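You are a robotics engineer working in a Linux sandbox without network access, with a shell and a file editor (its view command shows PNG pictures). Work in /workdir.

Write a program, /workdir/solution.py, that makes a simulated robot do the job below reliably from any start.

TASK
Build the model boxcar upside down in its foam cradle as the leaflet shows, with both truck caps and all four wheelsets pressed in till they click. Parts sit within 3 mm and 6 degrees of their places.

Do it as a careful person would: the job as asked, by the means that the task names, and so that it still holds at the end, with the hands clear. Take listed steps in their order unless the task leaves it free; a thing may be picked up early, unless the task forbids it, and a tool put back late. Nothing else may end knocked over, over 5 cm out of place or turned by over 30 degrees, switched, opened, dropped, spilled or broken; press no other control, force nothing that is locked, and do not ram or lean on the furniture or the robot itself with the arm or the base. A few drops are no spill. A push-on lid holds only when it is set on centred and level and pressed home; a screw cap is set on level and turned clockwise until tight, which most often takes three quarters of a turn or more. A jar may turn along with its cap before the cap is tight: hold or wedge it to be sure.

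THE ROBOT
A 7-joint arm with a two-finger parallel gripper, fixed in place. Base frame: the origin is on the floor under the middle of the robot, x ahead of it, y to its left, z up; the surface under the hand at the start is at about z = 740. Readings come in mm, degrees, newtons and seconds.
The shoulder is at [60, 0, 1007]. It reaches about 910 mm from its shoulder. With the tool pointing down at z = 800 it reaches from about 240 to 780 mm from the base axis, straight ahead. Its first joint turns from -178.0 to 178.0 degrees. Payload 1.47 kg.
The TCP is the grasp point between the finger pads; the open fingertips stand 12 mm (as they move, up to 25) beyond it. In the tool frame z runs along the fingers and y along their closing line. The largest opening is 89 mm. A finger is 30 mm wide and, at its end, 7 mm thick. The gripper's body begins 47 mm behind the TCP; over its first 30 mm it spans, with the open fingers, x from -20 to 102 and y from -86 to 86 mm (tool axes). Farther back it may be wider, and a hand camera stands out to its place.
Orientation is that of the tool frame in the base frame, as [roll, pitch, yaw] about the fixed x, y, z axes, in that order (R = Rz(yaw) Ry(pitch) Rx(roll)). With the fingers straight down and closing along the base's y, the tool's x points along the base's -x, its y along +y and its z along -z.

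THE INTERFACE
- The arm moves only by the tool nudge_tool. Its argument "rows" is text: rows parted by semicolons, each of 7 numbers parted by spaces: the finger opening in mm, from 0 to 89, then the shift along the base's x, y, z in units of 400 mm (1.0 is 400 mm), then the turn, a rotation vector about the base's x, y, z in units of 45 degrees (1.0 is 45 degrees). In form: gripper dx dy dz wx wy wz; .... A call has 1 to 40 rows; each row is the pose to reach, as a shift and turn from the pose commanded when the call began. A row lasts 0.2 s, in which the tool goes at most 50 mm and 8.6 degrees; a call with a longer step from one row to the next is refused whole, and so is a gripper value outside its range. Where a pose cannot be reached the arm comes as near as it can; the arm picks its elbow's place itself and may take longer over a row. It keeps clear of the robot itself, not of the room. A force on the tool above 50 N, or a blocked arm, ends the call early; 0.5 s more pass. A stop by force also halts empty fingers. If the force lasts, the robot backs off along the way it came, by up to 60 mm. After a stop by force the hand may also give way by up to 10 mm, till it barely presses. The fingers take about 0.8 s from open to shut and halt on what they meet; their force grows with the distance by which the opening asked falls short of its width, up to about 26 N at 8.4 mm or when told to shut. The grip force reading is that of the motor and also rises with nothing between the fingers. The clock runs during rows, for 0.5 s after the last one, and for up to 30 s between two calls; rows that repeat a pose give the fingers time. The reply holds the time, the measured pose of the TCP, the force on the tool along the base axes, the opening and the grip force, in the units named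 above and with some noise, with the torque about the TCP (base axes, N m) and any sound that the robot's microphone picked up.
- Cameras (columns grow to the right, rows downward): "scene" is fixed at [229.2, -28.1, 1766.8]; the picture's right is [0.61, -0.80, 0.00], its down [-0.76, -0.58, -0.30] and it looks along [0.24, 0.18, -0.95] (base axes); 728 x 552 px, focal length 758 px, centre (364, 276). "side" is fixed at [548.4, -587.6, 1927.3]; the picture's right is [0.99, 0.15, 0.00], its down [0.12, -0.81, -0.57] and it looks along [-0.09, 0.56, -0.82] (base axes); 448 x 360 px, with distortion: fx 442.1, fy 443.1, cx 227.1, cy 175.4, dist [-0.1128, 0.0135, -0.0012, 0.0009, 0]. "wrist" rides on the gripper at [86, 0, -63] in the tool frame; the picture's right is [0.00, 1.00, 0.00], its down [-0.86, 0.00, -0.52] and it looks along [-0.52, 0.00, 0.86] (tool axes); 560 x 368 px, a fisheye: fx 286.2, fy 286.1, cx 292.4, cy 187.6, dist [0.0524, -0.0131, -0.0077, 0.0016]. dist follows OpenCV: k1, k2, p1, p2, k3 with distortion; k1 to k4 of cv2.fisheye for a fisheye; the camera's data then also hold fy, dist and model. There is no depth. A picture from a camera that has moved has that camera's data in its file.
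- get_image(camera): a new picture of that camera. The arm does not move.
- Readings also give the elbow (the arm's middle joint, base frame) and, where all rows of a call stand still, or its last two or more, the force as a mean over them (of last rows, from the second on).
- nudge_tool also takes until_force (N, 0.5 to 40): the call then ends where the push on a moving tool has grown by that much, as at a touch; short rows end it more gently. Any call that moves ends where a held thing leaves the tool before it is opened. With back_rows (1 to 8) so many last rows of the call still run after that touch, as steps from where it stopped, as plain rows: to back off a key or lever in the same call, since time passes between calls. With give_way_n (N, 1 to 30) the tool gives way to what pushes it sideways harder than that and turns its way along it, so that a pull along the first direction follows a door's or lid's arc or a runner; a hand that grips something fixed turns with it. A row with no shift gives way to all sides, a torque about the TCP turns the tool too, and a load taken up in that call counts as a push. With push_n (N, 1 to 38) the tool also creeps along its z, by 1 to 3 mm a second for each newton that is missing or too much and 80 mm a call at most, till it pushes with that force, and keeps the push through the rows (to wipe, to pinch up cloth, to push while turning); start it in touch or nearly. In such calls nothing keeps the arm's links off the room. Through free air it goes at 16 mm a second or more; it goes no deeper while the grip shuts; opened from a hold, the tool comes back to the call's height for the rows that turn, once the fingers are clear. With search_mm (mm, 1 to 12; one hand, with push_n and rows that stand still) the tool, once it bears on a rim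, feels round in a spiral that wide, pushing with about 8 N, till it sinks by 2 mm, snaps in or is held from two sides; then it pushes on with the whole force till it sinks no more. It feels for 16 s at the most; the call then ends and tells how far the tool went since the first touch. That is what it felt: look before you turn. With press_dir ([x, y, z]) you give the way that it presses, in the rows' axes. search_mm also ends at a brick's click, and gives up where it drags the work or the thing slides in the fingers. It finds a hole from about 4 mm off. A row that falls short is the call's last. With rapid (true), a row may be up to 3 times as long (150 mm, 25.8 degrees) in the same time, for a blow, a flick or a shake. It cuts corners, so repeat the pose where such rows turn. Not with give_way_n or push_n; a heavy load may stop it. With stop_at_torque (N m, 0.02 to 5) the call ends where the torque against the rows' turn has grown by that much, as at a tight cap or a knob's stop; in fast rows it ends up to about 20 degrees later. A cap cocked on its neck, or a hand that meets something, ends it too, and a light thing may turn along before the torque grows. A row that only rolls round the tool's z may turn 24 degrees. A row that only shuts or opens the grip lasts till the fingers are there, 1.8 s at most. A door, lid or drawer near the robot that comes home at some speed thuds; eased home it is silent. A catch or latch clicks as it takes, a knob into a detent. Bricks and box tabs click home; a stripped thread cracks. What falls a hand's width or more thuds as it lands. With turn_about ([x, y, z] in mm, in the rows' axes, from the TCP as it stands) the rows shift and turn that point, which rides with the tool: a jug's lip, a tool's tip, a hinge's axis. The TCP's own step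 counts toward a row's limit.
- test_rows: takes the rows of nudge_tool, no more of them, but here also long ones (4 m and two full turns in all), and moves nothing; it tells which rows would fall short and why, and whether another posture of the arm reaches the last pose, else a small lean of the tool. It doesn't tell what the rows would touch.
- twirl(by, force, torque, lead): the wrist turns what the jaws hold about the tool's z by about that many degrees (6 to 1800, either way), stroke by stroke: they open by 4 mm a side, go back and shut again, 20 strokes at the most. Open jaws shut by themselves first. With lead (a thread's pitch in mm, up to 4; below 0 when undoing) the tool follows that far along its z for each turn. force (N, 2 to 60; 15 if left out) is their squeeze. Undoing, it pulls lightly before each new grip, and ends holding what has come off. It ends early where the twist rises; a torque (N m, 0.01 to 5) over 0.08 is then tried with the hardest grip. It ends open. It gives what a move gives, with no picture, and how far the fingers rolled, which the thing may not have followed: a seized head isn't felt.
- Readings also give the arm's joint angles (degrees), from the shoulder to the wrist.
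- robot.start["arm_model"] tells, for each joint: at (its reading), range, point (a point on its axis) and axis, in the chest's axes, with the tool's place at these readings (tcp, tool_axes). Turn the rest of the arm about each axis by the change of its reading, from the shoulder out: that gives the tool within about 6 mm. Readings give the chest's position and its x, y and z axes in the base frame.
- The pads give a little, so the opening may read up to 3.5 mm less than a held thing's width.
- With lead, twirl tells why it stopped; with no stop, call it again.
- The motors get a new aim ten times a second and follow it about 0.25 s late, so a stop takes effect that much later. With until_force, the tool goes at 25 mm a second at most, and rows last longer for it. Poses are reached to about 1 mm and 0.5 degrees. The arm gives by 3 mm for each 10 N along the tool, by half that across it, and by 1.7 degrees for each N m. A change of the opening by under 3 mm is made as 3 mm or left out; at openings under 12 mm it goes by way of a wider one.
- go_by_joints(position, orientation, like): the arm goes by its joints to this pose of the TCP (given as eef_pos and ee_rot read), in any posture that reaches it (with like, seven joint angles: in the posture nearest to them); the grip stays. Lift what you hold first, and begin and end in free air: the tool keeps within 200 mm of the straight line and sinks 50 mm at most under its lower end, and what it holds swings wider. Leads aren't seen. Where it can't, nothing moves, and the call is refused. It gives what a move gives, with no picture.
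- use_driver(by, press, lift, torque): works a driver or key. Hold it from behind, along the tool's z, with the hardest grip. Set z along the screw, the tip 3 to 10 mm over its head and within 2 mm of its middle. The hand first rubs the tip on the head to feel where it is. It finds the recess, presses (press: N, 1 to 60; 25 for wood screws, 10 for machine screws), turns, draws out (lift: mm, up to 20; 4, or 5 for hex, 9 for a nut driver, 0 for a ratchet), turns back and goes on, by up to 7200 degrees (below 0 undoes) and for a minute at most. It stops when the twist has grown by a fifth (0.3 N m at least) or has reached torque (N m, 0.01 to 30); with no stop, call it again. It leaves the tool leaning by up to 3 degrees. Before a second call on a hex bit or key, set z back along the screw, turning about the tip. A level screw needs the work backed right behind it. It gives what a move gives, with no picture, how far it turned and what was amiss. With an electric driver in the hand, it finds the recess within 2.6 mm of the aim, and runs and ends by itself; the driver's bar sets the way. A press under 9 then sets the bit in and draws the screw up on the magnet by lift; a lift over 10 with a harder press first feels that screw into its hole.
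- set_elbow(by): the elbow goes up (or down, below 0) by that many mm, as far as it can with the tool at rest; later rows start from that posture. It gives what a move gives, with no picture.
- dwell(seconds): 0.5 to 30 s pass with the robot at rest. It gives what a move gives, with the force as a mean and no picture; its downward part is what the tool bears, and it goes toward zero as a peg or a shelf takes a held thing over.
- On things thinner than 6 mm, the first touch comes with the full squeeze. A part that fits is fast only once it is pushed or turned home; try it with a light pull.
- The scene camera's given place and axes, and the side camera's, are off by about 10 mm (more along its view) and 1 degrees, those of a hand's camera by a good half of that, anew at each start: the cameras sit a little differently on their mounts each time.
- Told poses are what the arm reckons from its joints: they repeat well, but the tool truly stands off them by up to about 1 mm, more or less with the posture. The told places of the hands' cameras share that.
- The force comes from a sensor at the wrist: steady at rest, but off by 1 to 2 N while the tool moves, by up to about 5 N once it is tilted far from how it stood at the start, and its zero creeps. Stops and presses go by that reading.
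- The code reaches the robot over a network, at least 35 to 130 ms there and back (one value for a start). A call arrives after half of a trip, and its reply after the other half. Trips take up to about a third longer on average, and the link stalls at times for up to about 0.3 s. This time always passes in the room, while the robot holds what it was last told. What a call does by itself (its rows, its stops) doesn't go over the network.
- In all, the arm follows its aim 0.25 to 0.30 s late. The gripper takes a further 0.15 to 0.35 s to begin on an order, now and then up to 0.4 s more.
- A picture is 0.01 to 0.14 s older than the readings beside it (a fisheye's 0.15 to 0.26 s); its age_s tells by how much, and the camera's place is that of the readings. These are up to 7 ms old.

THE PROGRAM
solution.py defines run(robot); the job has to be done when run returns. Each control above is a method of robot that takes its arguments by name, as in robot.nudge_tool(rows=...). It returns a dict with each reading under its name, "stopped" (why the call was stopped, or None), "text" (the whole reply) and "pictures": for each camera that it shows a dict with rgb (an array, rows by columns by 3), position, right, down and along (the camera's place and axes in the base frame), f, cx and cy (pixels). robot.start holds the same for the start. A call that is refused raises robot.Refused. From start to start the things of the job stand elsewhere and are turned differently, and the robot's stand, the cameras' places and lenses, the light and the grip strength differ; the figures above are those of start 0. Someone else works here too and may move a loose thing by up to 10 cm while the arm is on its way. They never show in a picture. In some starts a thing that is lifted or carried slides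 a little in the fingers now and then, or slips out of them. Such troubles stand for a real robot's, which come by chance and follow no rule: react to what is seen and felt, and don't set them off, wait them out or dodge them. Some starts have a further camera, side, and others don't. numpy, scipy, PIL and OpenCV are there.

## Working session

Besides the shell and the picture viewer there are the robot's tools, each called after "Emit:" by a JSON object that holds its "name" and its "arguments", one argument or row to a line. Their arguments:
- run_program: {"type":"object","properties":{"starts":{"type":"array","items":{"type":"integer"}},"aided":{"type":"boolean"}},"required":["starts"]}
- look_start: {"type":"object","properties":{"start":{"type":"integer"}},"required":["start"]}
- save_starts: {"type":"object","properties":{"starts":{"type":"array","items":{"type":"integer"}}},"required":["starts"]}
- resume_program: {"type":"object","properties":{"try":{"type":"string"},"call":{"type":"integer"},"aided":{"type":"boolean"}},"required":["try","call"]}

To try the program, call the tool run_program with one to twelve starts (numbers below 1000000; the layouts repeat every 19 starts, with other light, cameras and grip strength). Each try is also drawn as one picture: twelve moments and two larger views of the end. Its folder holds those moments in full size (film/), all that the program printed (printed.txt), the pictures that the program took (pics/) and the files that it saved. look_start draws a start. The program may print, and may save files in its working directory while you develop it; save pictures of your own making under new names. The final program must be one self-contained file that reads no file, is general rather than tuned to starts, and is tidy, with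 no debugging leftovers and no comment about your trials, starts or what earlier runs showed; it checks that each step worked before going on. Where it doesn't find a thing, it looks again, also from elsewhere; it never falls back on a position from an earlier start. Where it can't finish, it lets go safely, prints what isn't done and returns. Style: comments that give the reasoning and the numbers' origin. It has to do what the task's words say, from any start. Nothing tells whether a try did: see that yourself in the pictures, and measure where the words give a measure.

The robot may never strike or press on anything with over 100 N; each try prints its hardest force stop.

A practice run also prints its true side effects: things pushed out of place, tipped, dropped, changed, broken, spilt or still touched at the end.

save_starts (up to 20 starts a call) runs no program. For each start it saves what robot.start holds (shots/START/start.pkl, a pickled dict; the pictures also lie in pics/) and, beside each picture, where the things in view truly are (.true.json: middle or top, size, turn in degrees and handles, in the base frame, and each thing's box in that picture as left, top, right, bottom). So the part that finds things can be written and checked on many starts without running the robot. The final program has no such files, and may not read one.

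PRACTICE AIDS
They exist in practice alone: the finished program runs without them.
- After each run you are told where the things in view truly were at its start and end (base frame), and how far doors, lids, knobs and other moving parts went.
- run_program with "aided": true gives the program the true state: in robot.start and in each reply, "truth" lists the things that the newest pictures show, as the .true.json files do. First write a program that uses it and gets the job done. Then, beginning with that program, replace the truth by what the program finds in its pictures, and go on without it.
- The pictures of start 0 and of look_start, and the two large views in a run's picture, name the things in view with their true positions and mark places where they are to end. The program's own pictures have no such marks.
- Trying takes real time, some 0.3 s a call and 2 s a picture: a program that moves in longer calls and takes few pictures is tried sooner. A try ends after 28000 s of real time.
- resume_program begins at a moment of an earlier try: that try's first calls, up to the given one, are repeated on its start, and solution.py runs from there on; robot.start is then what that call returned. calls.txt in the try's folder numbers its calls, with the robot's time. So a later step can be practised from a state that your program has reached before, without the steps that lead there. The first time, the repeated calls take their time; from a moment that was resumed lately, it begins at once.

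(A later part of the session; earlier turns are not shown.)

```bash
cd /workdir && cat src/k_build.py
```

```text
# ---------------------------------------------------------------- picking up and setting down

TOUCH = 2.0  # N; open fingers fold from about 3 N on their tips


class Picker:
    """Gets a part of the wanted kind into the hand, square and upright."""

    def __init__(self, pilot):
        self.pilot, self.arm, self.bench = pilot, pilot.arm, pilot.bench
        self.grasp, self.opening = None, None
        self.last_seen = self.bench.frame[:3, 3]
        self.missing = False  # whether a part has left the hand and is yet to be found
        self.in_vain = 0      # how many searches have found nothing
        self.upset = set()    # the kinds of which a part may have been turned over
        self.puzzling = set()  # the kinds of which a part did not stand up to a close look

    def next_part(self, kind):
        """The loose part of this kind that is to be taken next, and its grasps."""
        for _ in range(5):
            if self.missing or not self.bench.loose(kind):
                self.in_vain += not search(self.pilot, kind, self.last_seen, kind in self.upset)
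                self.missing = False
                if not self.bench.loose(kind) or self.in_vain > 2:
                    break
            options = [(thing, ranked_grasps(thing, self.bench)) for thing in self.bench.loose(kind)]
            # One that lies askew may be in the way. Else it is the one that is surest and easiest.
            thing, grasps = min(options, key=lambda option: (not option[0].askew, (option[1][0][0] if option[1] else 250)
                                                             + 2000 * max(0, 0.5 - option[0].score)))
            self.last_seen = thing.middle()
            # From above, a part that is upside down looks much like one that isn't.
            if thing.sure or thing.sure is None and (kind not in self.upset or len(kind.rolls) > 1):
                return thing, grasps
            self.bench.forget(thing)
            self.missing = not examine(self.pilot, kind, thing.middle(), thing.T) and thing.askew
        raise Trouble(f"no loose {kind.name} was found")

    def take(self, thing, grasps):
        """One step towards holding the part. Tells whether it is now held so that it can be fitted."""
        if not self.hover(thing, grasps):
            self.drag(thing)
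        elif self.confirm(thing) and self.close_on(thing):
            if self.grasp.fits:
                return True
            self.set_down()
        return False

    def hover(self, thing, grasps):
        for _, self.grasp, self.opening in grasps:
            hover = self.grasp.tool(thing.T) @ flat(z=-HOVER)
            # Wide open, the fingers hide less.
            wide = not thing.askew and self.pilot.gap(Posture(hover), 89, self.bench.blocks()) > 10
            if self.pilot.travel(hover, 89 if wide else self.opening):
                return True
        return False

    def confirm(self, thing):
        """Has a close look at an upright part. Tells whether it still lies where it was last seen."""
        if thing.askew:
            dbg('approach', thing.kind.name, self.grasp)
            return True
        view, before = self.arm.look(), thing.T
        notice(view, self.bench)
        T, agreement = settle(view, thing.kind, thing.T)
        dbg('approach', thing.kind.name, self.grasp, 'moved', untwist(inv(before) @ T), 'agree', round(agreement, 2), thing in self.bench.things)
        if agreement < 0.55 or thing not in self.bench.things:
            self.bench.forget(thing)
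            if thing.kind in self.puzzling and not thing.sure:
                self.doubt(thing)
                self.bench.things.append(thing)
            self.puzzling.add(thing.kind)
            return False
        # Of the headings that look alike, it keeps the one that the hand has been turned for.
        turn = yaw_of(T) - yaw_of(before)
        least_turn = wrap(turn, thing.kind.period) if thing.kind.period else 0
        thing.T = T @ flat(yaw=least_turn - turn)
        return norm((T - before)[:3, 3]) < 8 and abs(least_turn) < 12

    def drag(self, thing):
        """Pulls a part that the jaws can't get round out to open ground."""
        arm, pilot = self.arm, self.pilot
        if not thing.askew and any(map(pilot.travel, itertools.islice(pilot.viewpoints(thing.middle(), 170), 4))):
            arm.jaws(89)
            if not self.confirm(thing):
                return
        for tool, shift in itertools.islice(drags(thing, self.bench), 6):
            if pilot.travel(shifted(tool, 12 * UP), 0):
                if arm.feel(-18 * UP, TOUCH):
                    # By the arm's give, 1.5 mm further down it bears with about 5 N.
                    arm.go(shifted(arm.aim, -1.5 * UP))
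                    arm.go(shifted(arm.aim, shift), 5, rest=0, until_force=15)
                dbg('drag', thing.kind.name, shift, arm.stopped, (arm.tool - tool)[:3, 3])
                self.moved(thing, shifted(thing.T, (arm.tool - tool)[:3, 3] * [1, 1, 0]))
                arm.rise(30, 8)
                return
        dbg('no way', thing.kind.name)
        self.bench.forget(thing)  # it may have been seen wrongly, so it is looked for afresh

    def close_on(self, thing):
        """Goes down round the part, shuts the jaws and lifts. Tells whether the part came along."""
        arm, grasp = self.arm, self.grasp
        if room_for(grasp.tool(thing.T), self.opening, self.bench.blocks(without=[thing])) < -0.5:
            return False
        # The tips must not be lower than planned at any opening on the way to the grip.
        longest = max(tip_length(width) for width in np.linspace(grasp.width, self.opening, 5))
        goal = grasp.tool(thing.T) @ flat(z=tip_length(grasp.width) - longest)
        way = goal[:3, 2]
        arm.jaws(self.opening)
        if not arm.go(goal @ flat(z=-26), 10):
            return False
        # For a thin part the table is felt for, as the arm may be a millimetre off in height.
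        touched = arm.feel(way * (30 if grasp.thin else 26), TOUCH, 1.5)
        short = (goal - arm.tool)[:3, 3] @ way
        dbg('down', touched, round(short, 2))
        if short < 2.5:
            if touched:
                arm.go(arm.aim @ flat(z=tip_length(self.opening) - longest - 0.7))
            arm.jaws(0)
            dbg('shut', arm.width, grasp.width)
            if grasp.width - 3.5 < arm.width < grasp.span + 2.5:
                self.pilot.held, self.pilot.in_hand = thing, grasp.in_hand
                arm.rise(30, 8)
                return self.holds()
            arm.jaws(self.opening)
        arm.go(goal @ flat(z=-HOVER), 10)
        self.doubt(thing)
        return False

    def doubt(self, thing):
        """The part was not as it seemed, and is to be examined before it is taken again."""
        self.upset.add(thing.kind)
        thing.sure = False

    def moved(self, thing, T):
        """Notes where a part has been put. One that was askew may have tipped any way."""
        thing.T = T
        self.last_seen = thing.middle()
        if thing.askew:
            self.doubt(thing)

    def holds(self):
        """Whether the part is still between the fingers. If it isn't, it has to be looked for."""
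        pilot = self.pilot
        if pilot.held and self.arm.width < max(1.5, self.grasp.width - 4):
            dbg('LOST', pilot.held.kind.name, apply(inv(self.bench.frame), self.arm.tool[:3, 3]))
            print('LOST', pilot.held.kind.name, len(self.arm.robot.log))
            self.lose(pilot.held, self.arm.tool[:3, 3])
            pilot.held = None
        return pilot.held is not None

    def lose(self, thing, place):
        self.doubt(thing)
        self.bench.forget(thing)
        self.last_seen, self.missing = place, True

    def spots(self):
        """Free spots well within reach for the held part, the nearest first: (tool, the part as it will lie)."""
        bench, grasp, thing = self.bench, self.grasp, self.pilot.held
        obstacles, aim = bench.blocks(without=[thing]), self.arm.aim
        points = bench.cells[::2, ::2].reshape(-1, 3)
        points = points[bench.over_table(points, 60) & (abs(norm((points - SHOULDER)[:, :2]) - 500) < 150)]
        points = points[np.argsort(norm(points - aim[:3, 3]))]
        for spare, (release, lying) in itertools.product((30, 15), grasp.releases()):
            upright = lean_of(thing.kind.righted(lying)) < 10
            heading = swing_and_heading(aim)[1] - swing_and_heading(release)[1]
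            # A part that will have to be turned further gets another heading each time.
            turns = sorted(range(-180, 180, 30), key=abs) if upright else RANDOM.permutation(range(0, 360, 30))
            tried = []
            for point, turn in itertools.product(points, turns):
                if len(tried) == 3:
                    break
                if any(norm(point - other) < 60 for other in tried):
                    continue
                tool, there = flat(*point, heading + turn) @ release, Thing(thing.kind, flat(*point, heading + turn) @ lying)
                # Turning a part over takes room for the leaning hand.
                if (clearance(there.blocks(), obstacles[1:], 99) > spare * (1 if upright else 2)
                        and abs(Posture(tool).wind) < 140 and room_for(tool, grasp.span + 12, obstacles) > 1):
                    there.T, there.askew = thing.kind.righted(there.T), not upright
                    if there.askew or any(cost < 12 for cost, _, _ in ranked_grasps(there, bench, 12, [thing])):
                        tried.append(point)
                        yield tool, there

    def set_down(self):
        """Puts the held part on the table, where there is room for a square and upright grasp."""
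        arm, pilot, thing = self.arm, self.pilot, self.pilot.held
        for tool, there in itertools.islice(self.spots(), 18):
            if pilot.travel(shifted(tool, 10 * UP)):
                hit = arm.feel(-(10 if thing.askew else 16) * UP, TOUCH)
                dbg('set down', apply(inv(self.bench.frame), tool[:3, 3]), 'lean', round(180 - lean_of(tool)), '->', round(lean_of(there.T)), hit, round((arm.tool - tool)[2, 3], 1), arm.width)
                if not self.holds():
                    return
                pilot.held = None
                arm.jaws(self.grasp.span + 12)
                arm.go(arm.aim @ flat(z=-HOVER), 10)
                return self.moved(thing, there.T)
            if not self.holds():
                return
        raise Trouble(f"there is no room to set the {thing.kind.name} down")


# ---------------------------------------------------------------- building

class Seat:
    """A part's place: on the body, or in the truck of another seat.

    The lead is how far over its place the part first meets the post, the pins or the slots.
    The side is the end of the body over which the hand's camera stands while the part goes in.
    """

    def __init__(self, kind, local, lead, side, truck=None):
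        self.kind, self.local, self.lead, self.side, self.truck = kind, local, lead, side, truck
        self.thing, self.clicked, self.refused = None, False, False

    def pose(self, bench):
        return (self.truck.thing.T if self.truck else bench.body) @ self.local

    def settle(self, seen, bench):
        """Notes how the part was seen to sit. Its hole leaves it half a millimetre of play at most."""
        off = (inv(self.pose(bench)) @ seen)[:3, 3]
        turn = wrap(yaw_of(seen) - yaw_of(self.pose(bench)), self.kind.period or 360)
        self.thing.T = self.pose(bench) @ flat(*off[:2] * 0.5 / max(0.5, norm(off[:2])), 0, turn)

    def takes(self, T, bench):
        """Whether a part at T lies in this seat. Heights are seen only to about 2 mm; a truck may have swivelled."""
        off = (T - self.pose(bench))[:3, 3]
        turn = 0 if self.kind in (CAP, TRUCK) else wrap(yaw_of(T) - yaw_of(self.pose(bench)), self.kind.period)
        return norm(off * [1, 1, 0.7]) < 2.5 and lean_of(T) < 4 and abs(turn) < 6

    def fill(self, bench):
        self.thing = Thing(self.kind, self.pose(bench), fitted=True)
        bench.things.append(self.thing)

    def swivel(self, bench):
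        return wrap(yaw_of(self.thing.T) - yaw_of(bench.body), 180)

    def __str__(self):
        end = "" if self.kind.count == 1 else " at the " + ("left" if self.side < 0 else "right") + " end"
        return self.kind.name + end


def leaflet_steps():
    """The seats in the leaflet's order."""
    def on_posts(kind, z):
        return [Seat(kind, flat(side * POST, 0, z, 90 - 90 * side), POST_HEIGHT - z, side) for side in SIDES]

    trucks = on_posts(TRUCK, PLATE + RING)
    return [Seat(WEIGHT, flat(), 6, -1), Seat(UNDERFRAME, flat(), POST_HEIGHT, -1),
            *on_posts(COUPLER, PLATE), *trucks, *on_posts(CAP, PLATE + RING + BOLSTER),
            *(Seat(WHEELSET, flat(end * SLOT, 0, AXLE), 6.5, truck.side, truck) for truck in trucks for end in SIDES)]


# How far a part may rest over its place when it is let go. A cap goes its last 1.2 mm only as it
# clicks. With a wheelset, the fingertips meet the side frames 1.7 mm before the pins are down.
SHORTFALL = {CAP: 1.2, WHEELSET: 1.7}


class Builder:
    def __init__(self, pilot):
        self.pilot, self.arm, self.bench = pilot, pilot.arm, pilot.bench
        self.picker, self.seats = Picker(pilot), leaflet_steps()

    def build(self):
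        for seat in self.seats:
            self.fit_part(seat)
            snap(self.pilot)
        for seat in self.seats:
            if seat.kind is TRUCK:
                self.square(seat)

    def fit_part(self, seat):
        """Works on one seat till its part is seen in it, and has clicked if it is one that does."""
        picker, bench = self.picker, self.bench
        for _ in range(18):
            if seat.truck and abs(seat.truck.swivel(bench)) > 8:
                self.square(seat.truck)
            thing, grasps = picker.next_part(seat.kind)
            if seat.takes(thing.T, bench) and not seat.refused:
                dbg('adopt', seat)
                bench.forget(thing)  # it has fallen right into its place
                seat.fill(bench)
                seat.settle(thing.T, bench)
                self.arm.heard.clear()
            elif picker.take(thing, grasps):
                seat.refused = False
                self.put_in(seat)
                if seat.thing and not self.check(seat) and seat.kind not in SHORTFALL:
                    self.give_up(seat)
            # A part that has to click is felt for even where the picture leaves it in doubt.
            if seat.thing and (seat.kind not in SHORTFALL or any(self.click_home(seat) for _ in range(2))):
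                return
            if seat.thing:
                seat.refused = True
                self.give_up(seat)
        raise Trouble(f"the {seat} would not go home")

    def give_up(self, seat):
        """The part is not home after all. It has to be found and taken again."""
        dbg('give up', seat)
        self.picker.lose(seat.thing, seat.thing.middle())
        thing, seat.thing = seat.thing, None
        self.picker.missing = not examine(self.pilot, seat.kind, thing.middle(), thing.T)

    def unfinished(self):
        return [str(seat) for seat in self.seats if not seat.thing or (seat.kind in SHORTFALL and not seat.clicked)]

    # ---- measuring

    def fit_scene(self, view, side, extra, without=None):
        """Fits the model so far and one more sighting to a picture, each thing hiding the others."""
        bench = self.bench
        view.slack = Guess(np.eye(4), [0.7, 0.7, 0.15, 0.05, 0.05, 0.15])
        body = Sighting(view, BODY, Guess(bench.body, [1e-3] * 6))
        parts = {seat: Sighting(view, seat.kind.shape, Guess(seat.thing.T, [0.3, 0.3, 0.05, 0.05, 0.05, 0.3]))
                 for seat in self.seats if seat.thing and seat.kind is not WEIGHT and seat is not without}
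        everything = [body, *parts.values(), *extra]
        for sighting in everything:
            sighting.screens = [other for other in everything if other is not sighting]
        # A truck swivels freely on its post, and takes its wheelsets along.
        trucks = [seat for seat in parts if seat.kind is TRUCK and seat.side == side]
        for truck in trucks:
            T = flat(*truck.pose(bench)[:3, 3], yaw_of(truck.thing.T))
            parts[truck].guess = Guess(T, [0.1, 0.1, 0.05, 0.05, 0.05, 3])
            parts[truck].swivel(90)
            for seat in parts:
                if seat.truck is truck:
                    parts[seat].guess = Guess(parts[truck].guess.T @ seat.local, [0.5, 0.5, 0.5, 1, 0.05, 2])
        fit(everything, [view.slack] + [sighting.guess for sighting in everything], (4, 3, 2, 1.5, 1.5))
        for truck in trucks:
            if parts[truck].agreement() > 0.5:
                truck.settle(parts[truck].guess.T, bench)
                for seat in parts:
                    if seat.truck is truck:
                        seat.thing.T = seat.pose(bench)
        NOTE.setdefault('fits', []).append((len(self.arm.robot.log), view.slack.T, [(s.guess.T, t.kind.name) for t, s in parts.items()], extra[0].guess.T if extra else None, extra and [k.name for k in KINDS if k.shape is extra[0].shape][0], extra and extra[0].held))
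        self.dev = 'slack %s body %.2f truck %s' % (untwist(view.slack.T)[[0, 1, 2, 5]], body.agreement(), [(round(wrap(yaw_of(t.thing.T) - yaw_of(bench.body), 180), 1), round(parts[t].agreement(), 2)) for t in trucks])

    def measure(self, seat):
        """Fits the held part and the model in one picture: the tool's pose as the model sees it."""
        view = self.arm.look()
        held = fit_in_hand(view, seat.kind, self.picker.grasp.in_hand)
        self.fit_scene(view, seat.side, [held])
        dbg('measure', self.dev, 'hand', untwist(inv(self.picker.grasp.in_hand) @ held.guess.T), round(held.agreement(), 2))
        self.pilot.in_hand = held.guess.T
        return view.tool @ view.slack.T

    # ---- putting a part in

    def tool_at(self, seat):
        """The tool's pose that has the held part in its seat, with the camera beyond the body's end."""
        T, in_hand = seat.pose(self.bench), self.pilot.in_hand
        heading = yaw_of(self.bench.body) + 90 - 90 * seat.side
        if seat.kind is CAP:
            return flat(*T[:3, 3], heading - yaw_of(inv(in_hand))) @ inv(in_hand)
        tools = [T @ flat(yaw=yaw) @ inv(in_hand) for yaw in range(0, 360, seat.kind.period)]
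        return min(tools, key=lambda tool: abs(wrap(yaw_of(tool) - heading)))

    def line_up(self, seat):
        """Brings the part to 3 mm over where it may first touch. Returns the way from there into the seat."""
        arm, lags = self.arm, []
        for attempt in range(4):
            arm.follow([arm.aim] * 2)
            if not self.picker.holds():
                return None
            seen = self.measure(seat)
            if seat.truck and abs(seat.truck.swivel(self.bench)) > 15:
                return None  # the truck has to be turned back first
            # In the arm's own reckoning; it settles a few tenths of a millimetre off its aim.
            home = arm.tool @ inv(seen) @ self.tool_at(seat)
            lags.append(untwist(inv(arm.aim) @ arm.tool))
            goal = shifted(home, (seat.lead + 3) * UP) @ twist(-np.mean(lags, axis=0))
            off = untwist(inv(arm.tool) @ home)
            dbg('off', off)
            reach = max(seat.kind.high[0], 20)
            if attempt and np.hypot(off[0], abs(off[1]) + reach * np.radians(abs(off[5]))) < 0.6:
                break
            # Steps of under half a millimetre are not followed, so each correction comes from above.
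            arm.follow([shifted(goal, k * UP) for k in (3, 3, 1.5, 0)])
        return home

    def put_in(self, seat):
        """Carries the held part to its seat and lowers it in. One that won't go in is put back on the table."""
        arm, pilot, picker = self.arm, self.pilot, self.picker
        arm.heard.clear()
        # It comes in high, as the part may have slid down in the jaws by all of the grip's depth.
        arrived = pilot.travel(shifted(self.tool_at(seat), (seat.lead + 15) * UP))
        for attempt in range(4 if arrived else 0):
            home = self.line_up(seat)
            if home is None:
                break
            # A coupler that lands on the post would soon swing in the jaws.
            arm.feel((home - arm.tool)[2, 3] * UP - 3 * UP, TOUCH if seat.kind is COUPLER else 4)
            short = (arm.tool - home)[2, 3] - SHORTFALL.get(seat.kind, 0)
            dbg('sunk', seat, round(short, 2))
            # Once it is well on the post, a part finds the rest of its way by itself.
            allowed = max(2.2, seat.lead / 2 - 1)
            if short > allowed and attempt and seat.kind not in (WHEELSET, COUPLER) and picker.holds():
                arm.push(8, search_mm=2.5)
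                short = (arm.tool - home)[2, 3] - SHORTFALL.get(seat.kind, 0)
                dbg('search', round(short, 2))
                arm.aim = arm.tool
            if not picker.holds():
                return
            if short < allowed:
                self.bench.forget(pilot.held)
                pilot.held = None
                seat.fill(self.bench)
                arm.jaws(picker.grasp.width + 8)
                arm.rise(25, 6)
                return
            arm.go(shifted(arm.aim, ((home - arm.tool)[2, 3] + seat.lead + 6) * UP), 4)
        if picker.holds():
            picker.doubt(pilot.held)
            picker.set_down()

    def over(self, T, side, height):
        """The upright tool over this place of the model, with the camera beyond that end."""
        heading = yaw_of(self.bench.body) + 90 - 90 * side
        return pose(T[:3, 3] + height * UP, downward(heading + wrap(yaw_of(T) - heading, 180)))

    def check(self, seat):
        """Looks whether the part that has just been let go lies in its seat."""
        T, kind = seat.pose(self.bench), seat.kind
        where = self.over(T @ flat(40), -seat.side, 65) if kind is COUPLER else self.over(T, seat.side, 65)
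        if not self.pilot.travel(where, 70):
            return False
        part = Sighting(self.arm.look(), kind.shape, Guess(T, [0.5, 0.5, 1.5, 1, 0.1 if kind is WHEELSET else 1, 3]))
        if kind is TRUCK:
            part.swivel(90)
        self.fit_scene(part.view, seat.side, [part], without=seat)
        dbg('check', seat, self.dev, untwist(inv(seat.pose(self.bench)) @ part.guess.T), round(part.agreement(), 2))
        seen = part.agreement() > 0.5 and seat.takes(part.guess.T, self.bench)
        seat.settle(part.guess.T if seen else seat.pose(self.bench), self.bench)
        return seen

    # ---- pressing

    def click_home(self, seat):
        """Presses with the shut fingers, which are rigid, harder step by step and no more than to the click."""
        arm, T = self.arm, seat.pose(self.bench)
        if seat.kind is CAP:
            T, top = flat(*T[:3, 3], yaw_of(self.bench.body)), CAP.high[2]
        else:
            # The 30 mm fingertips lie across the axle, moved out from the cap by 7 mm to clear it.
            T, top = T @ flat(7 * np.sign(seat.local[0, 3])), 2.25
        home = self.over(T, seat.side, top + tip_length(0))
        if not (self.pilot.travel(shifted(home, 14 * UP), 0) and arm.feel(-18 * UP, TOUCH)):
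            return False
        short = (arm.tool - home)[2, 3]
        # A cap clicks at 8 to 11 N and a wheelset at 14 to 16 N. One that stands as low as it does when
        # it is home (0.3 and -2.1 mm, by touch) has clicked unheard, and is only made sure of.
        seat.clicked = abs(short - (0.3 if seat.kind is CAP else -2.1)) < 0.6
        for force in np.arange(8, 18 if seat.clicked else 28, 1.5) if abs(short) < 3.5 else ():
            arm.push(force)
            if {"snap", "click"} & set(arm.heard):
                seat.clicked = True
                break
        dbg('press', seat, round(short, 1), force if abs(short) < 3.5 else None, arm.heard, round((arm.tool - home)[2, 3], 1))
        arm.ease_off(32)
        if "pop" in arm.heard and seat.truck:
            # From about 20 N on an axle, the truck levers its cap off.
            cap = next(other for other in self.seats if other.kind is CAP and other.side == seat.side)
            cap.clicked = False
            arm.heard.clear()
            if not self.click_home(cap):
                raise Trouble(f"the {cap} came off")
        return seat.clicked

    def square(self, seat):
        """Turns a truck back in line with the body, with the jaws on its side frames."""
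        arm, bench = self.arm, self.bench
        for _ in range(4):
            if not self.pilot.travel(self.over(seat.pose(bench), seat.side, 65), 70):
                break
            self.fit_scene(arm.look(), seat.side, [])
            dbg('final', self.dev)
            if abs(seat.swivel(bench)) < 2:
                return
            # The pads do the last 12 degrees as they close, and the wrist the rest.
            goal = self.over(seat.pose(bench), seat.side, 7 + tip_length(48))
            turn = seat.swivel(bench) - np.clip(seat.swivel(bench), -12, 12)
            start = pose(goal[:3, 3], spin("z", turn) @ goal[:3, :3])
            if self.pilot.travel(shifted(start, 22 * UP)):
                arm.feel(-22 * UP, TOUCH, 2)
                if (arm.tool - goal)[2, 3] < 4:
                    arm.jaws(44)
                    arm.go(pose(arm.aim[:3, 3], goal[:3, :3]), rest=2)
                    dbg('square', turn, arm.width)
                    arm.jaws(70)
                arm.rise(30, 8)
        if abs(seat.swivel(bench)) > 5:
            raise Trouble(f"the {seat} stands askew")
```

```bash
cd /workdir && cat src/h_find.py
```

```text
# ---------------------------------------------------------------- finding things

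def ramp(values, low, high):
    return np.clip((values - low) / (high - low), 0, 1)


def grid_of(xs, ys):
    return np.dstack(np.broadcast_arrays(xs[None, :], ys[:, None], 0.0))


def plan_view(view, image, points):
    """A picture's values at a grid of points, and which of them the picture shows."""
    local = apply(inv(view.camera()), points)
    uv = view.project(local).astype(np.float32)
    shown = view.framed(uv) & (unit(local)[..., 2] > 0.4)
    return cv2.remap(image, uv, None, cv2.INTER_LINEAR), shown


def redness(view):
    """0 on the table, the cradle and paper, 1 on the body's paint, whatever the colour cast."""
    r, g = view.rgb[..., 0] + 10, view.rgb[..., 1] + 10
    excess = (r - g) / (r + g)
    return ramp(excess - np.median(excess), 0.08, 0.25).astype(np.float32)


def red_oblong(views, height):
    """Where the views agree best on a red patch of the body's size at this height: (pose, score)."""
    xs, ys, step = np.arange(-300, 900, 4.0), np.arange(-900, 900, 4.0), 4.0
    points = grid_of(xs, ys) + height * UP
    red = sum(np.multiply(*plan_view(view, redness(view), points)) for view in views)
    around = grid_of(*[np.arange(-38, 39) * step] * 2)
    best = (None, -np.inf)
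    for yaw in range(-90, 90, 5):
        x, y, _ = np.moveaxis(abs(around @ spin("z", yaw)), -1, 0)
        inside = (x < 114) & (y < 28)
        rim = (x < 134) & (y < 48) & ~inside
        scores = cv2.filter2D(red, -1, inside / inside.sum() - rim / rim.sum(), borderType=cv2.BORDER_CONSTANT)
        if scores.max() > best[1]:
            best = (pose(points.reshape(-1, 3)[scores.argmax()], spin("z", yaw)), scores.max())
    return best


def body_in(view, near):
    """The body's pose as this one view has it, or None. It is first fitted to the red alone."""
    T, score = red_oblong([view], near[2, 3])
    if score < 0.4 or norm(T[:3, 3] - near[:3, 3]) > 90:
        return None
    T = T @ flat(yaw=180 * round(wrap(yaw_of(near) - yaw_of(T)) / 180))
    guess = Guess(T, [30, 30, 12, 0.6, 0.6, 10])
    in_red = copy.copy(view)
    in_red.tones = 60 * redness(view)[..., None]
    fit([Sighting(in_red, BODY, guess)], [guess], (24, 16, 10, 6, 4))
    sighting = Sighting(view, BODY, guess)
    fit([sighting], [guess], (3, 2, 1.5))
    return guess.T if sighting.agreement() > 0.5 else None


def calibrate(found, mount, near):
    """Fits the camera's mount and the body's pose, at its height, to (view, body in the camera's frame)s."""
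    body = Guess(near, [30, 30, 0.001, 0.001, 0.001, 10])
    for view, seen in found:
        # Each view starts where it matches. Its slack is then drawn in to what the arm may be off by.
        view.slack = Guess(np.eye(4), [0.4, 0.4, 0.4, 0.05, 0.05, 0.05])
        view.slack.T = inv(view.tool) @ body.T @ inv(seen) @ inv(mount.T)
    sightings = [Sighting(view, BODY, body) for view, _ in found]
    fit(sightings, [body, mount] + [view.slack for view, _ in found], (2, 2, 2, 1.5, 1.5))
    return body.T, min(s.agreement() for s in sightings)


def hidden(points, eye, blocks):
    """Which points have one of the blocks between themselves and the eye."""
    result = np.zeros(points.shape[:-1], bool)
    for middle, *halves in blocks:
        to_block = np.linalg.inv(halves).astype(np.float32)
        start = (eye - middle).astype(np.float32) @ to_block
        run = (points - eye).astype(np.float32) @ to_block + 1e-9
        t0, t1 = (-1 - start) / run, (1 - start) / run
        result |= np.maximum(np.minimum(t0, t1).max(-1), 0) < np.minimum(np.maximum(t0, t1).min(-1), 1)
    return result


def fingers_in(view):
    return placed(view.tool, [bounds(s) for s in finger_screen(round(view.opening)).blanks])


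def line_score(view, points, along):
    """How well each point lies on an edge of the picture that runs in its direction: 0 to 1."""
    tensor, shown = plan_view(view, view.tensor, points)
    normals = unit(view.pixels(points + along) - view.pixels(points))[..., ::-1] * [1, -1]
    return shown * sharpness(tensor, normals, 2) ** 6


SWELL = np.array([[1.0], [1.015], [1.07], [1.05]])  # takes in the cradle's dark rim


def find_leaflet(views, bench):
    """The leaflet's foot, and whether it has no rival. At each of its lower corners three straight edges meet."""
    corners, merits, cradle = [], [], placed(bench.frame, CRADLE * SWELL)
    for side in SIDES:
        spots = grid_of(side * np.arange(60, 360, 2.0), np.arange(42, 130, 2.0)).reshape(-1, 3)
        scores = 1.0
        for way, length in (((-side, 0, 0), 70), ((0, 1, 0), 110), (LEAFLET_LEAN[:3, 2], 150)):
            points = apply(bench.frame, spots[:, None] + np.outer(np.linspace(4, length, 16), way))
            scores *= 0.1 + sum(line_score(view, points, bench.frame[:3, :3] @ way)
                                * ~hidden(points + UP, view.camera()[:3, 3], cradle) for view in views).mean(1)
        best = np.argsort(scores)[-500:]
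        corners.append(spots[best])
        merits.append(scores[best])
    spans = corners[1][None] - corners[0][:, None]
    pairs = np.outer(*merits) * (abs(norm(spans) - LEAFLET_WIDTH) < 3)
    left, right = np.unravel_index(pairs.argmax(), pairs.shape)
    rival = pairs[norm(corners[0] - corners[0][left]) > 15].max()
    middle, (x, y, _) = (corners[0][left] + corners[1][right]) / 2, spans[left, right]
    return bench.frame @ flat(*middle, np.degrees(np.arctan2(y, x))), pairs.max() > 2 * rival


class Plan:
    """A picture laid flat on the table, as maps of how it differs from the bare table's colour."""

    STEP, HEIGHT = 1.5, 6.0

    def __init__(self, view, bench):
        self.view, self.yaw, eye = view, yaw_of(bench.frame), view.camera()[:3, 3]
        x, y, z = apply(inv(bench.frame), eye)
        xs, ys = (np.arange(max(low - 12, at - 1.3 * z), min(high + 12, at + 1.3 * z), self.STEP)
                  for at, low, high in zip((x, y), TABLE_LOW, TABLE_HIGH))
        self.points = apply(bench.frame, grid_of(xs, ys) + self.HEIGHT * UP)
        logs, shown = plan_view(view, np.log(cv2.GaussianBlur(view.rgb, (0, 0), 0.7) + 6), self.points)
        shown &= unit(eye - self.points)[..., 2] > 0.6
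        shown[shown] = ~hidden(self.points[shown], eye, fingers_in(view))
        self.framed = shown.copy()
        fixed = np.vstack([placed(bench.frame, np.vstack([CRADLE * SWELL, FURNITURE[2:]])), bench.leaflet_blocks()])
        shown[shown] = ~hidden(self.points[shown], eye, fixed)
        self.shown, self.open = shown, shown.copy()
        # The table's edge and the cradle's rim are dark lines like an axle, so no part is sought on them.
        self.inner = bench.over_table(self.points, 6) & (abs(apply(inv(bench.frame), self.points)[..., :2]) > (132, 47)).any(-1)
        r, g, b = np.moveaxis(logs, -1, 0)
        tints = np.dstack([g, r - g, b - (r + g) / 2])
        # The table's own colour: first its median, then a local mean over what is near that median.
        table = shown & bench.over_table(self.points, 3)
        usual = np.median(tints[table], axis=0) if table.any() else np.zeros(3)
        bare = (table & (abs(tints - usual) < (0.8, 0.05, 0.06)).all(-1)).astype(np.float32)[..., None]
        sums = cv2.GaussianBlur(np.dstack([tints * bare, bare]), (0, 0), 8)
        self.tints = tints - (sums[..., :3] + 0.01 * usual) / (sums[..., 3:] + 0.01)
        light, red, blue = np.moveaxis(self.tints, -1, 0)
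        grey, dark = ramp(blue, 0.05, 0.12), ramp(-light, 0.2, 0.7)
        self.maps = {UNDERFRAME: grey * dark, TRUCK: grey * ramp(-light, 0.1, 0.4),
                     WEIGHT: ramp(blue, 0.03, 0.09) * ramp(light, -0.9, -0.5), CAP: ramp(blue, 0.02, 0.08) * ramp(light, -0.25, 0.05),
                     COUPLER: ramp(red, 0.17, 0.3) * ramp(-light, 0.1, 0.3), WHEELSET: dark * ramp(-red, -0.25, -0.15),
                     HOLDER: ramp(-blue, 0.08, 0.15) * ramp(light, -0.6, -0.3)}

    def shows(self, points, steepness):
        """Which spots of the table are in the picture, seen from at least so steeply above (a sine)."""
        corner = self.points[0, 0]
        j, i, _ = np.moveaxis(np.round((points - corner) @ spin("z", self.yaw) / self.STEP).astype(int), -1, 0)
        inside = (i >= 0) & (i < self.shown.shape[0]) & (j >= 0) & (j < self.shown.shape[1])
        steep = unit(self.view.camera()[:3, 3] - points)[..., 2] > steepness
        return inside & steep & self.shown[i * inside, j * inside]

    def worth(self, thing):
        """How far this picture is to be trusted on a thing: all of it in view, from above and near."""
        ray = self.view.camera()[:3, 3] - thing.middle()
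        whole = self.shows(apply(thing.T, thing.kind.shape.corners), 0).mean()
        return whole * unit(ray)[2] ** 0.5 * (200 / max(norm(ray), 200)) ** 0.3

    def strike_out(self, thing):
        """Takes a thing that has been recognised out of the maps."""
        blocks, eye = thing.blocks(), self.view.camera()[:3, 3]
        blocks[:, 1:] += 2 * unit(blocks[:, 1:])
        near = norm(self.points - thing.middle()) < norm(thing.kind.high - thing.kind.low)
        self.open[near] &= ~hidden(2 * self.points[near] - eye, eye, blocks)  # sight lines run on to the table

    def seeds(self, kind):
        """Poses where the kind's outline from above matches its map best, with scores up to 1."""
        values = (self.maps[kind] * self.open).astype(np.float32)
        yaws = np.arange(0, kind.period or 1, 4 if kind in (UNDERFRAME, HOLDER) else 10)
        scores = np.array([cv2.filter2D(values, -1, stencil(kind, yaw), borderType=cv2.BORDER_CONSTANT)
                           for yaw in yaws])
        best = scores.max(0) * self.inner
        for _ in range(2 * kind.count + 2):
            at = np.unravel_index(best.argmax(), best.shape)
            if best[at] < 0.25:
                return
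            yaw = self.yaw + yaws[scores[:, at[0], at[1]].argmax()]
            yield flat(*self.points[at] - self.HEIGHT * UP, yaw) @ flat(-kind.middle[0], 0, -kind.low[2]), best[at]
            best[norm(self.points - self.points[at]) < 14] = 0


@functools.lru_cache(None)
def stencil(kind, yaw):
    """Weights that add up what lies within a part's outline from above and take off its rim."""
    reach = int(norm((kind.high - kind.middle)[:2]) / Plan.STEP) + 5
    points = grid_of(*[np.arange(-reach, reach + 1) * Plan.STEP] * 2) @ spin("z", yaw) + kind.middle - 50 * UP
    # A wheelset's bright wheels may be of any shade, so only its axle counts.
    solids = kind.shape.solids
    inside, whole = (np.any([s.hides(points.reshape(-1, 3), 1e5 * UP) for s in some], axis=0).reshape(points.shape[:2])
                     for some in (solids[:1] if kind is WHEELSET else solids, solids))
    near, far = (cv2.dilate(mask.astype(np.uint8), cv2.getStructuringElement(cv2.MORPH_ELLIPSE, (n, n))) > 0
                 for mask, n in ((whole, 3), (inside, 9)))
    rim = far & ~near
    return (inside / inside.sum() - rim / rim.sum()).astype(np.float32)


@functools.lru_cache(None)
def moves_within(x, y, turn):
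    return [flat(dx, dy, 0, yaw) for dx in np.arange(-x, x + 1) for dy in np.arange(-y, y + 1)
            for yaw in np.unique(np.linspace(-turn, turn, 5))]


def settle(view, kind, T):
    """Fits a part that lies on the table, from about this pose: (pose, agreement of its outline)."""
    # A wheelset may lie with one wheel up on its wooden holder.
    spread = [4, 4, 1.5, 5, 0.01, 10] if kind is WHEELSET else [4, 4, 0.3, 0.01, 0.01, 10]
    sighting, size = Sighting(view, kind.shape, Guess(T, spread)), kind.high - kind.low
    sighting.hunt(moves_within(max(7, size[0] // 14), 6, min(kind.period, 360 / norm(size) * 1.2)))
    return sighting.guess.T, sighting.agreement()


def fit_in_hand(view, kind, planned):
    """The sighting of a held part. The pads set its middle, roll and heading; along them it may have slid."""
    small, reach = kind in (CAP, WHEELSET), max(8, kind.high[0] // 4)
    guess = Guess(planned, [4, 0.4, 0.3 if small else 1, 0.3, 0.3 if small else 1, 2 if kind is COUPLER else 0.3])
    sighting = Sighting(view, kind.shape, guess, held=True)
    sighting.hunt([flat(x, 0, -z) for x in np.arange(-reach, reach + 0.1, 0.5) for z in range(0, 1 if small else 9, 2)], 4)
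    # The picture doesn't tell how far away a small part is. A grasp is right to within 2 mm along
    # the pads, so a part that seems further off than that has slid up or down instead.
    along = (inv(planned) @ guess.T)[0, 3]
    if small and abs(along) > 2.5:
        eye = apply(inv(guess.T), view.mount.T[:3, 3])
        guess.T = guess.prior = guess.T @ pose(eye * -along / eye[0])
    return sighting


def spot(plan, bench):
    """The loose things that one picture shows."""
    view, things = plan.view, []
    for kind in KINDS:
        for T, match in plan.seeds(kind):
            # A coupler's two ends look much alike from afar.
            ends = [T, T @ flat(2 * kind.middle[0], yaw=180)] if kind is COUPLER else [T]
            T, agreement = max((settle(view, kind, end) for end in ends), key=lambda result: result[1])
            thing = Thing(kind, T, agreement * min(1.0, match / 0.6))
            if thing.score > 0.45 and bench.over_table(thing.middle(), -5):
                sure = thing.score > 0.65
                thing.score *= plan.worth(thing)
                if sure and kind is not HOLDER:
                    plan.strike_out(thing)
                if thing.score > 0.25:
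                    things.append(thing)
    return things


def notice(view, bench):
    """Brings what is known of the loose things up to date with a picture."""
    plan = Plan(view, bench)
    new = spot(plan, bench)
    bench.unseen[plan.shows(bench.cells, 0.75)] = 0
    old = [t for t in bench.things if not (t.fitted or t.askew)]
    for thing in old[:]:
        twins = [t for t in new if t.kind is thing.kind and norm(t.middle() - thing.middle()) < 12]
        twin = max(twins, key=lambda t: t.score, default=None)
        if twin:
            new.remove(twin)
            if twin.score > 0.8 * thing.score:
                thing.T, thing.score = twin.T, twin.score
        elif plan.shows(apply(thing.T, thing.kind.shape.corners), 0.75).all():
            if settle(view, thing.kind, thing.T)[1] < 0.6 or thing.score < 0.5:
                old.remove(thing)
    kept = [t for t in bench.things if t.askew]
    for thing in sorted(old + new, key=lambda t: (-t.score * t.kind.bulk() ** 0.15)):
        if not any(thing.overlaps(other) for other in kept):
            kept.append(thing)
    bench.things = [t for t in bench.things if t.fitted] + kept
    return plan
```

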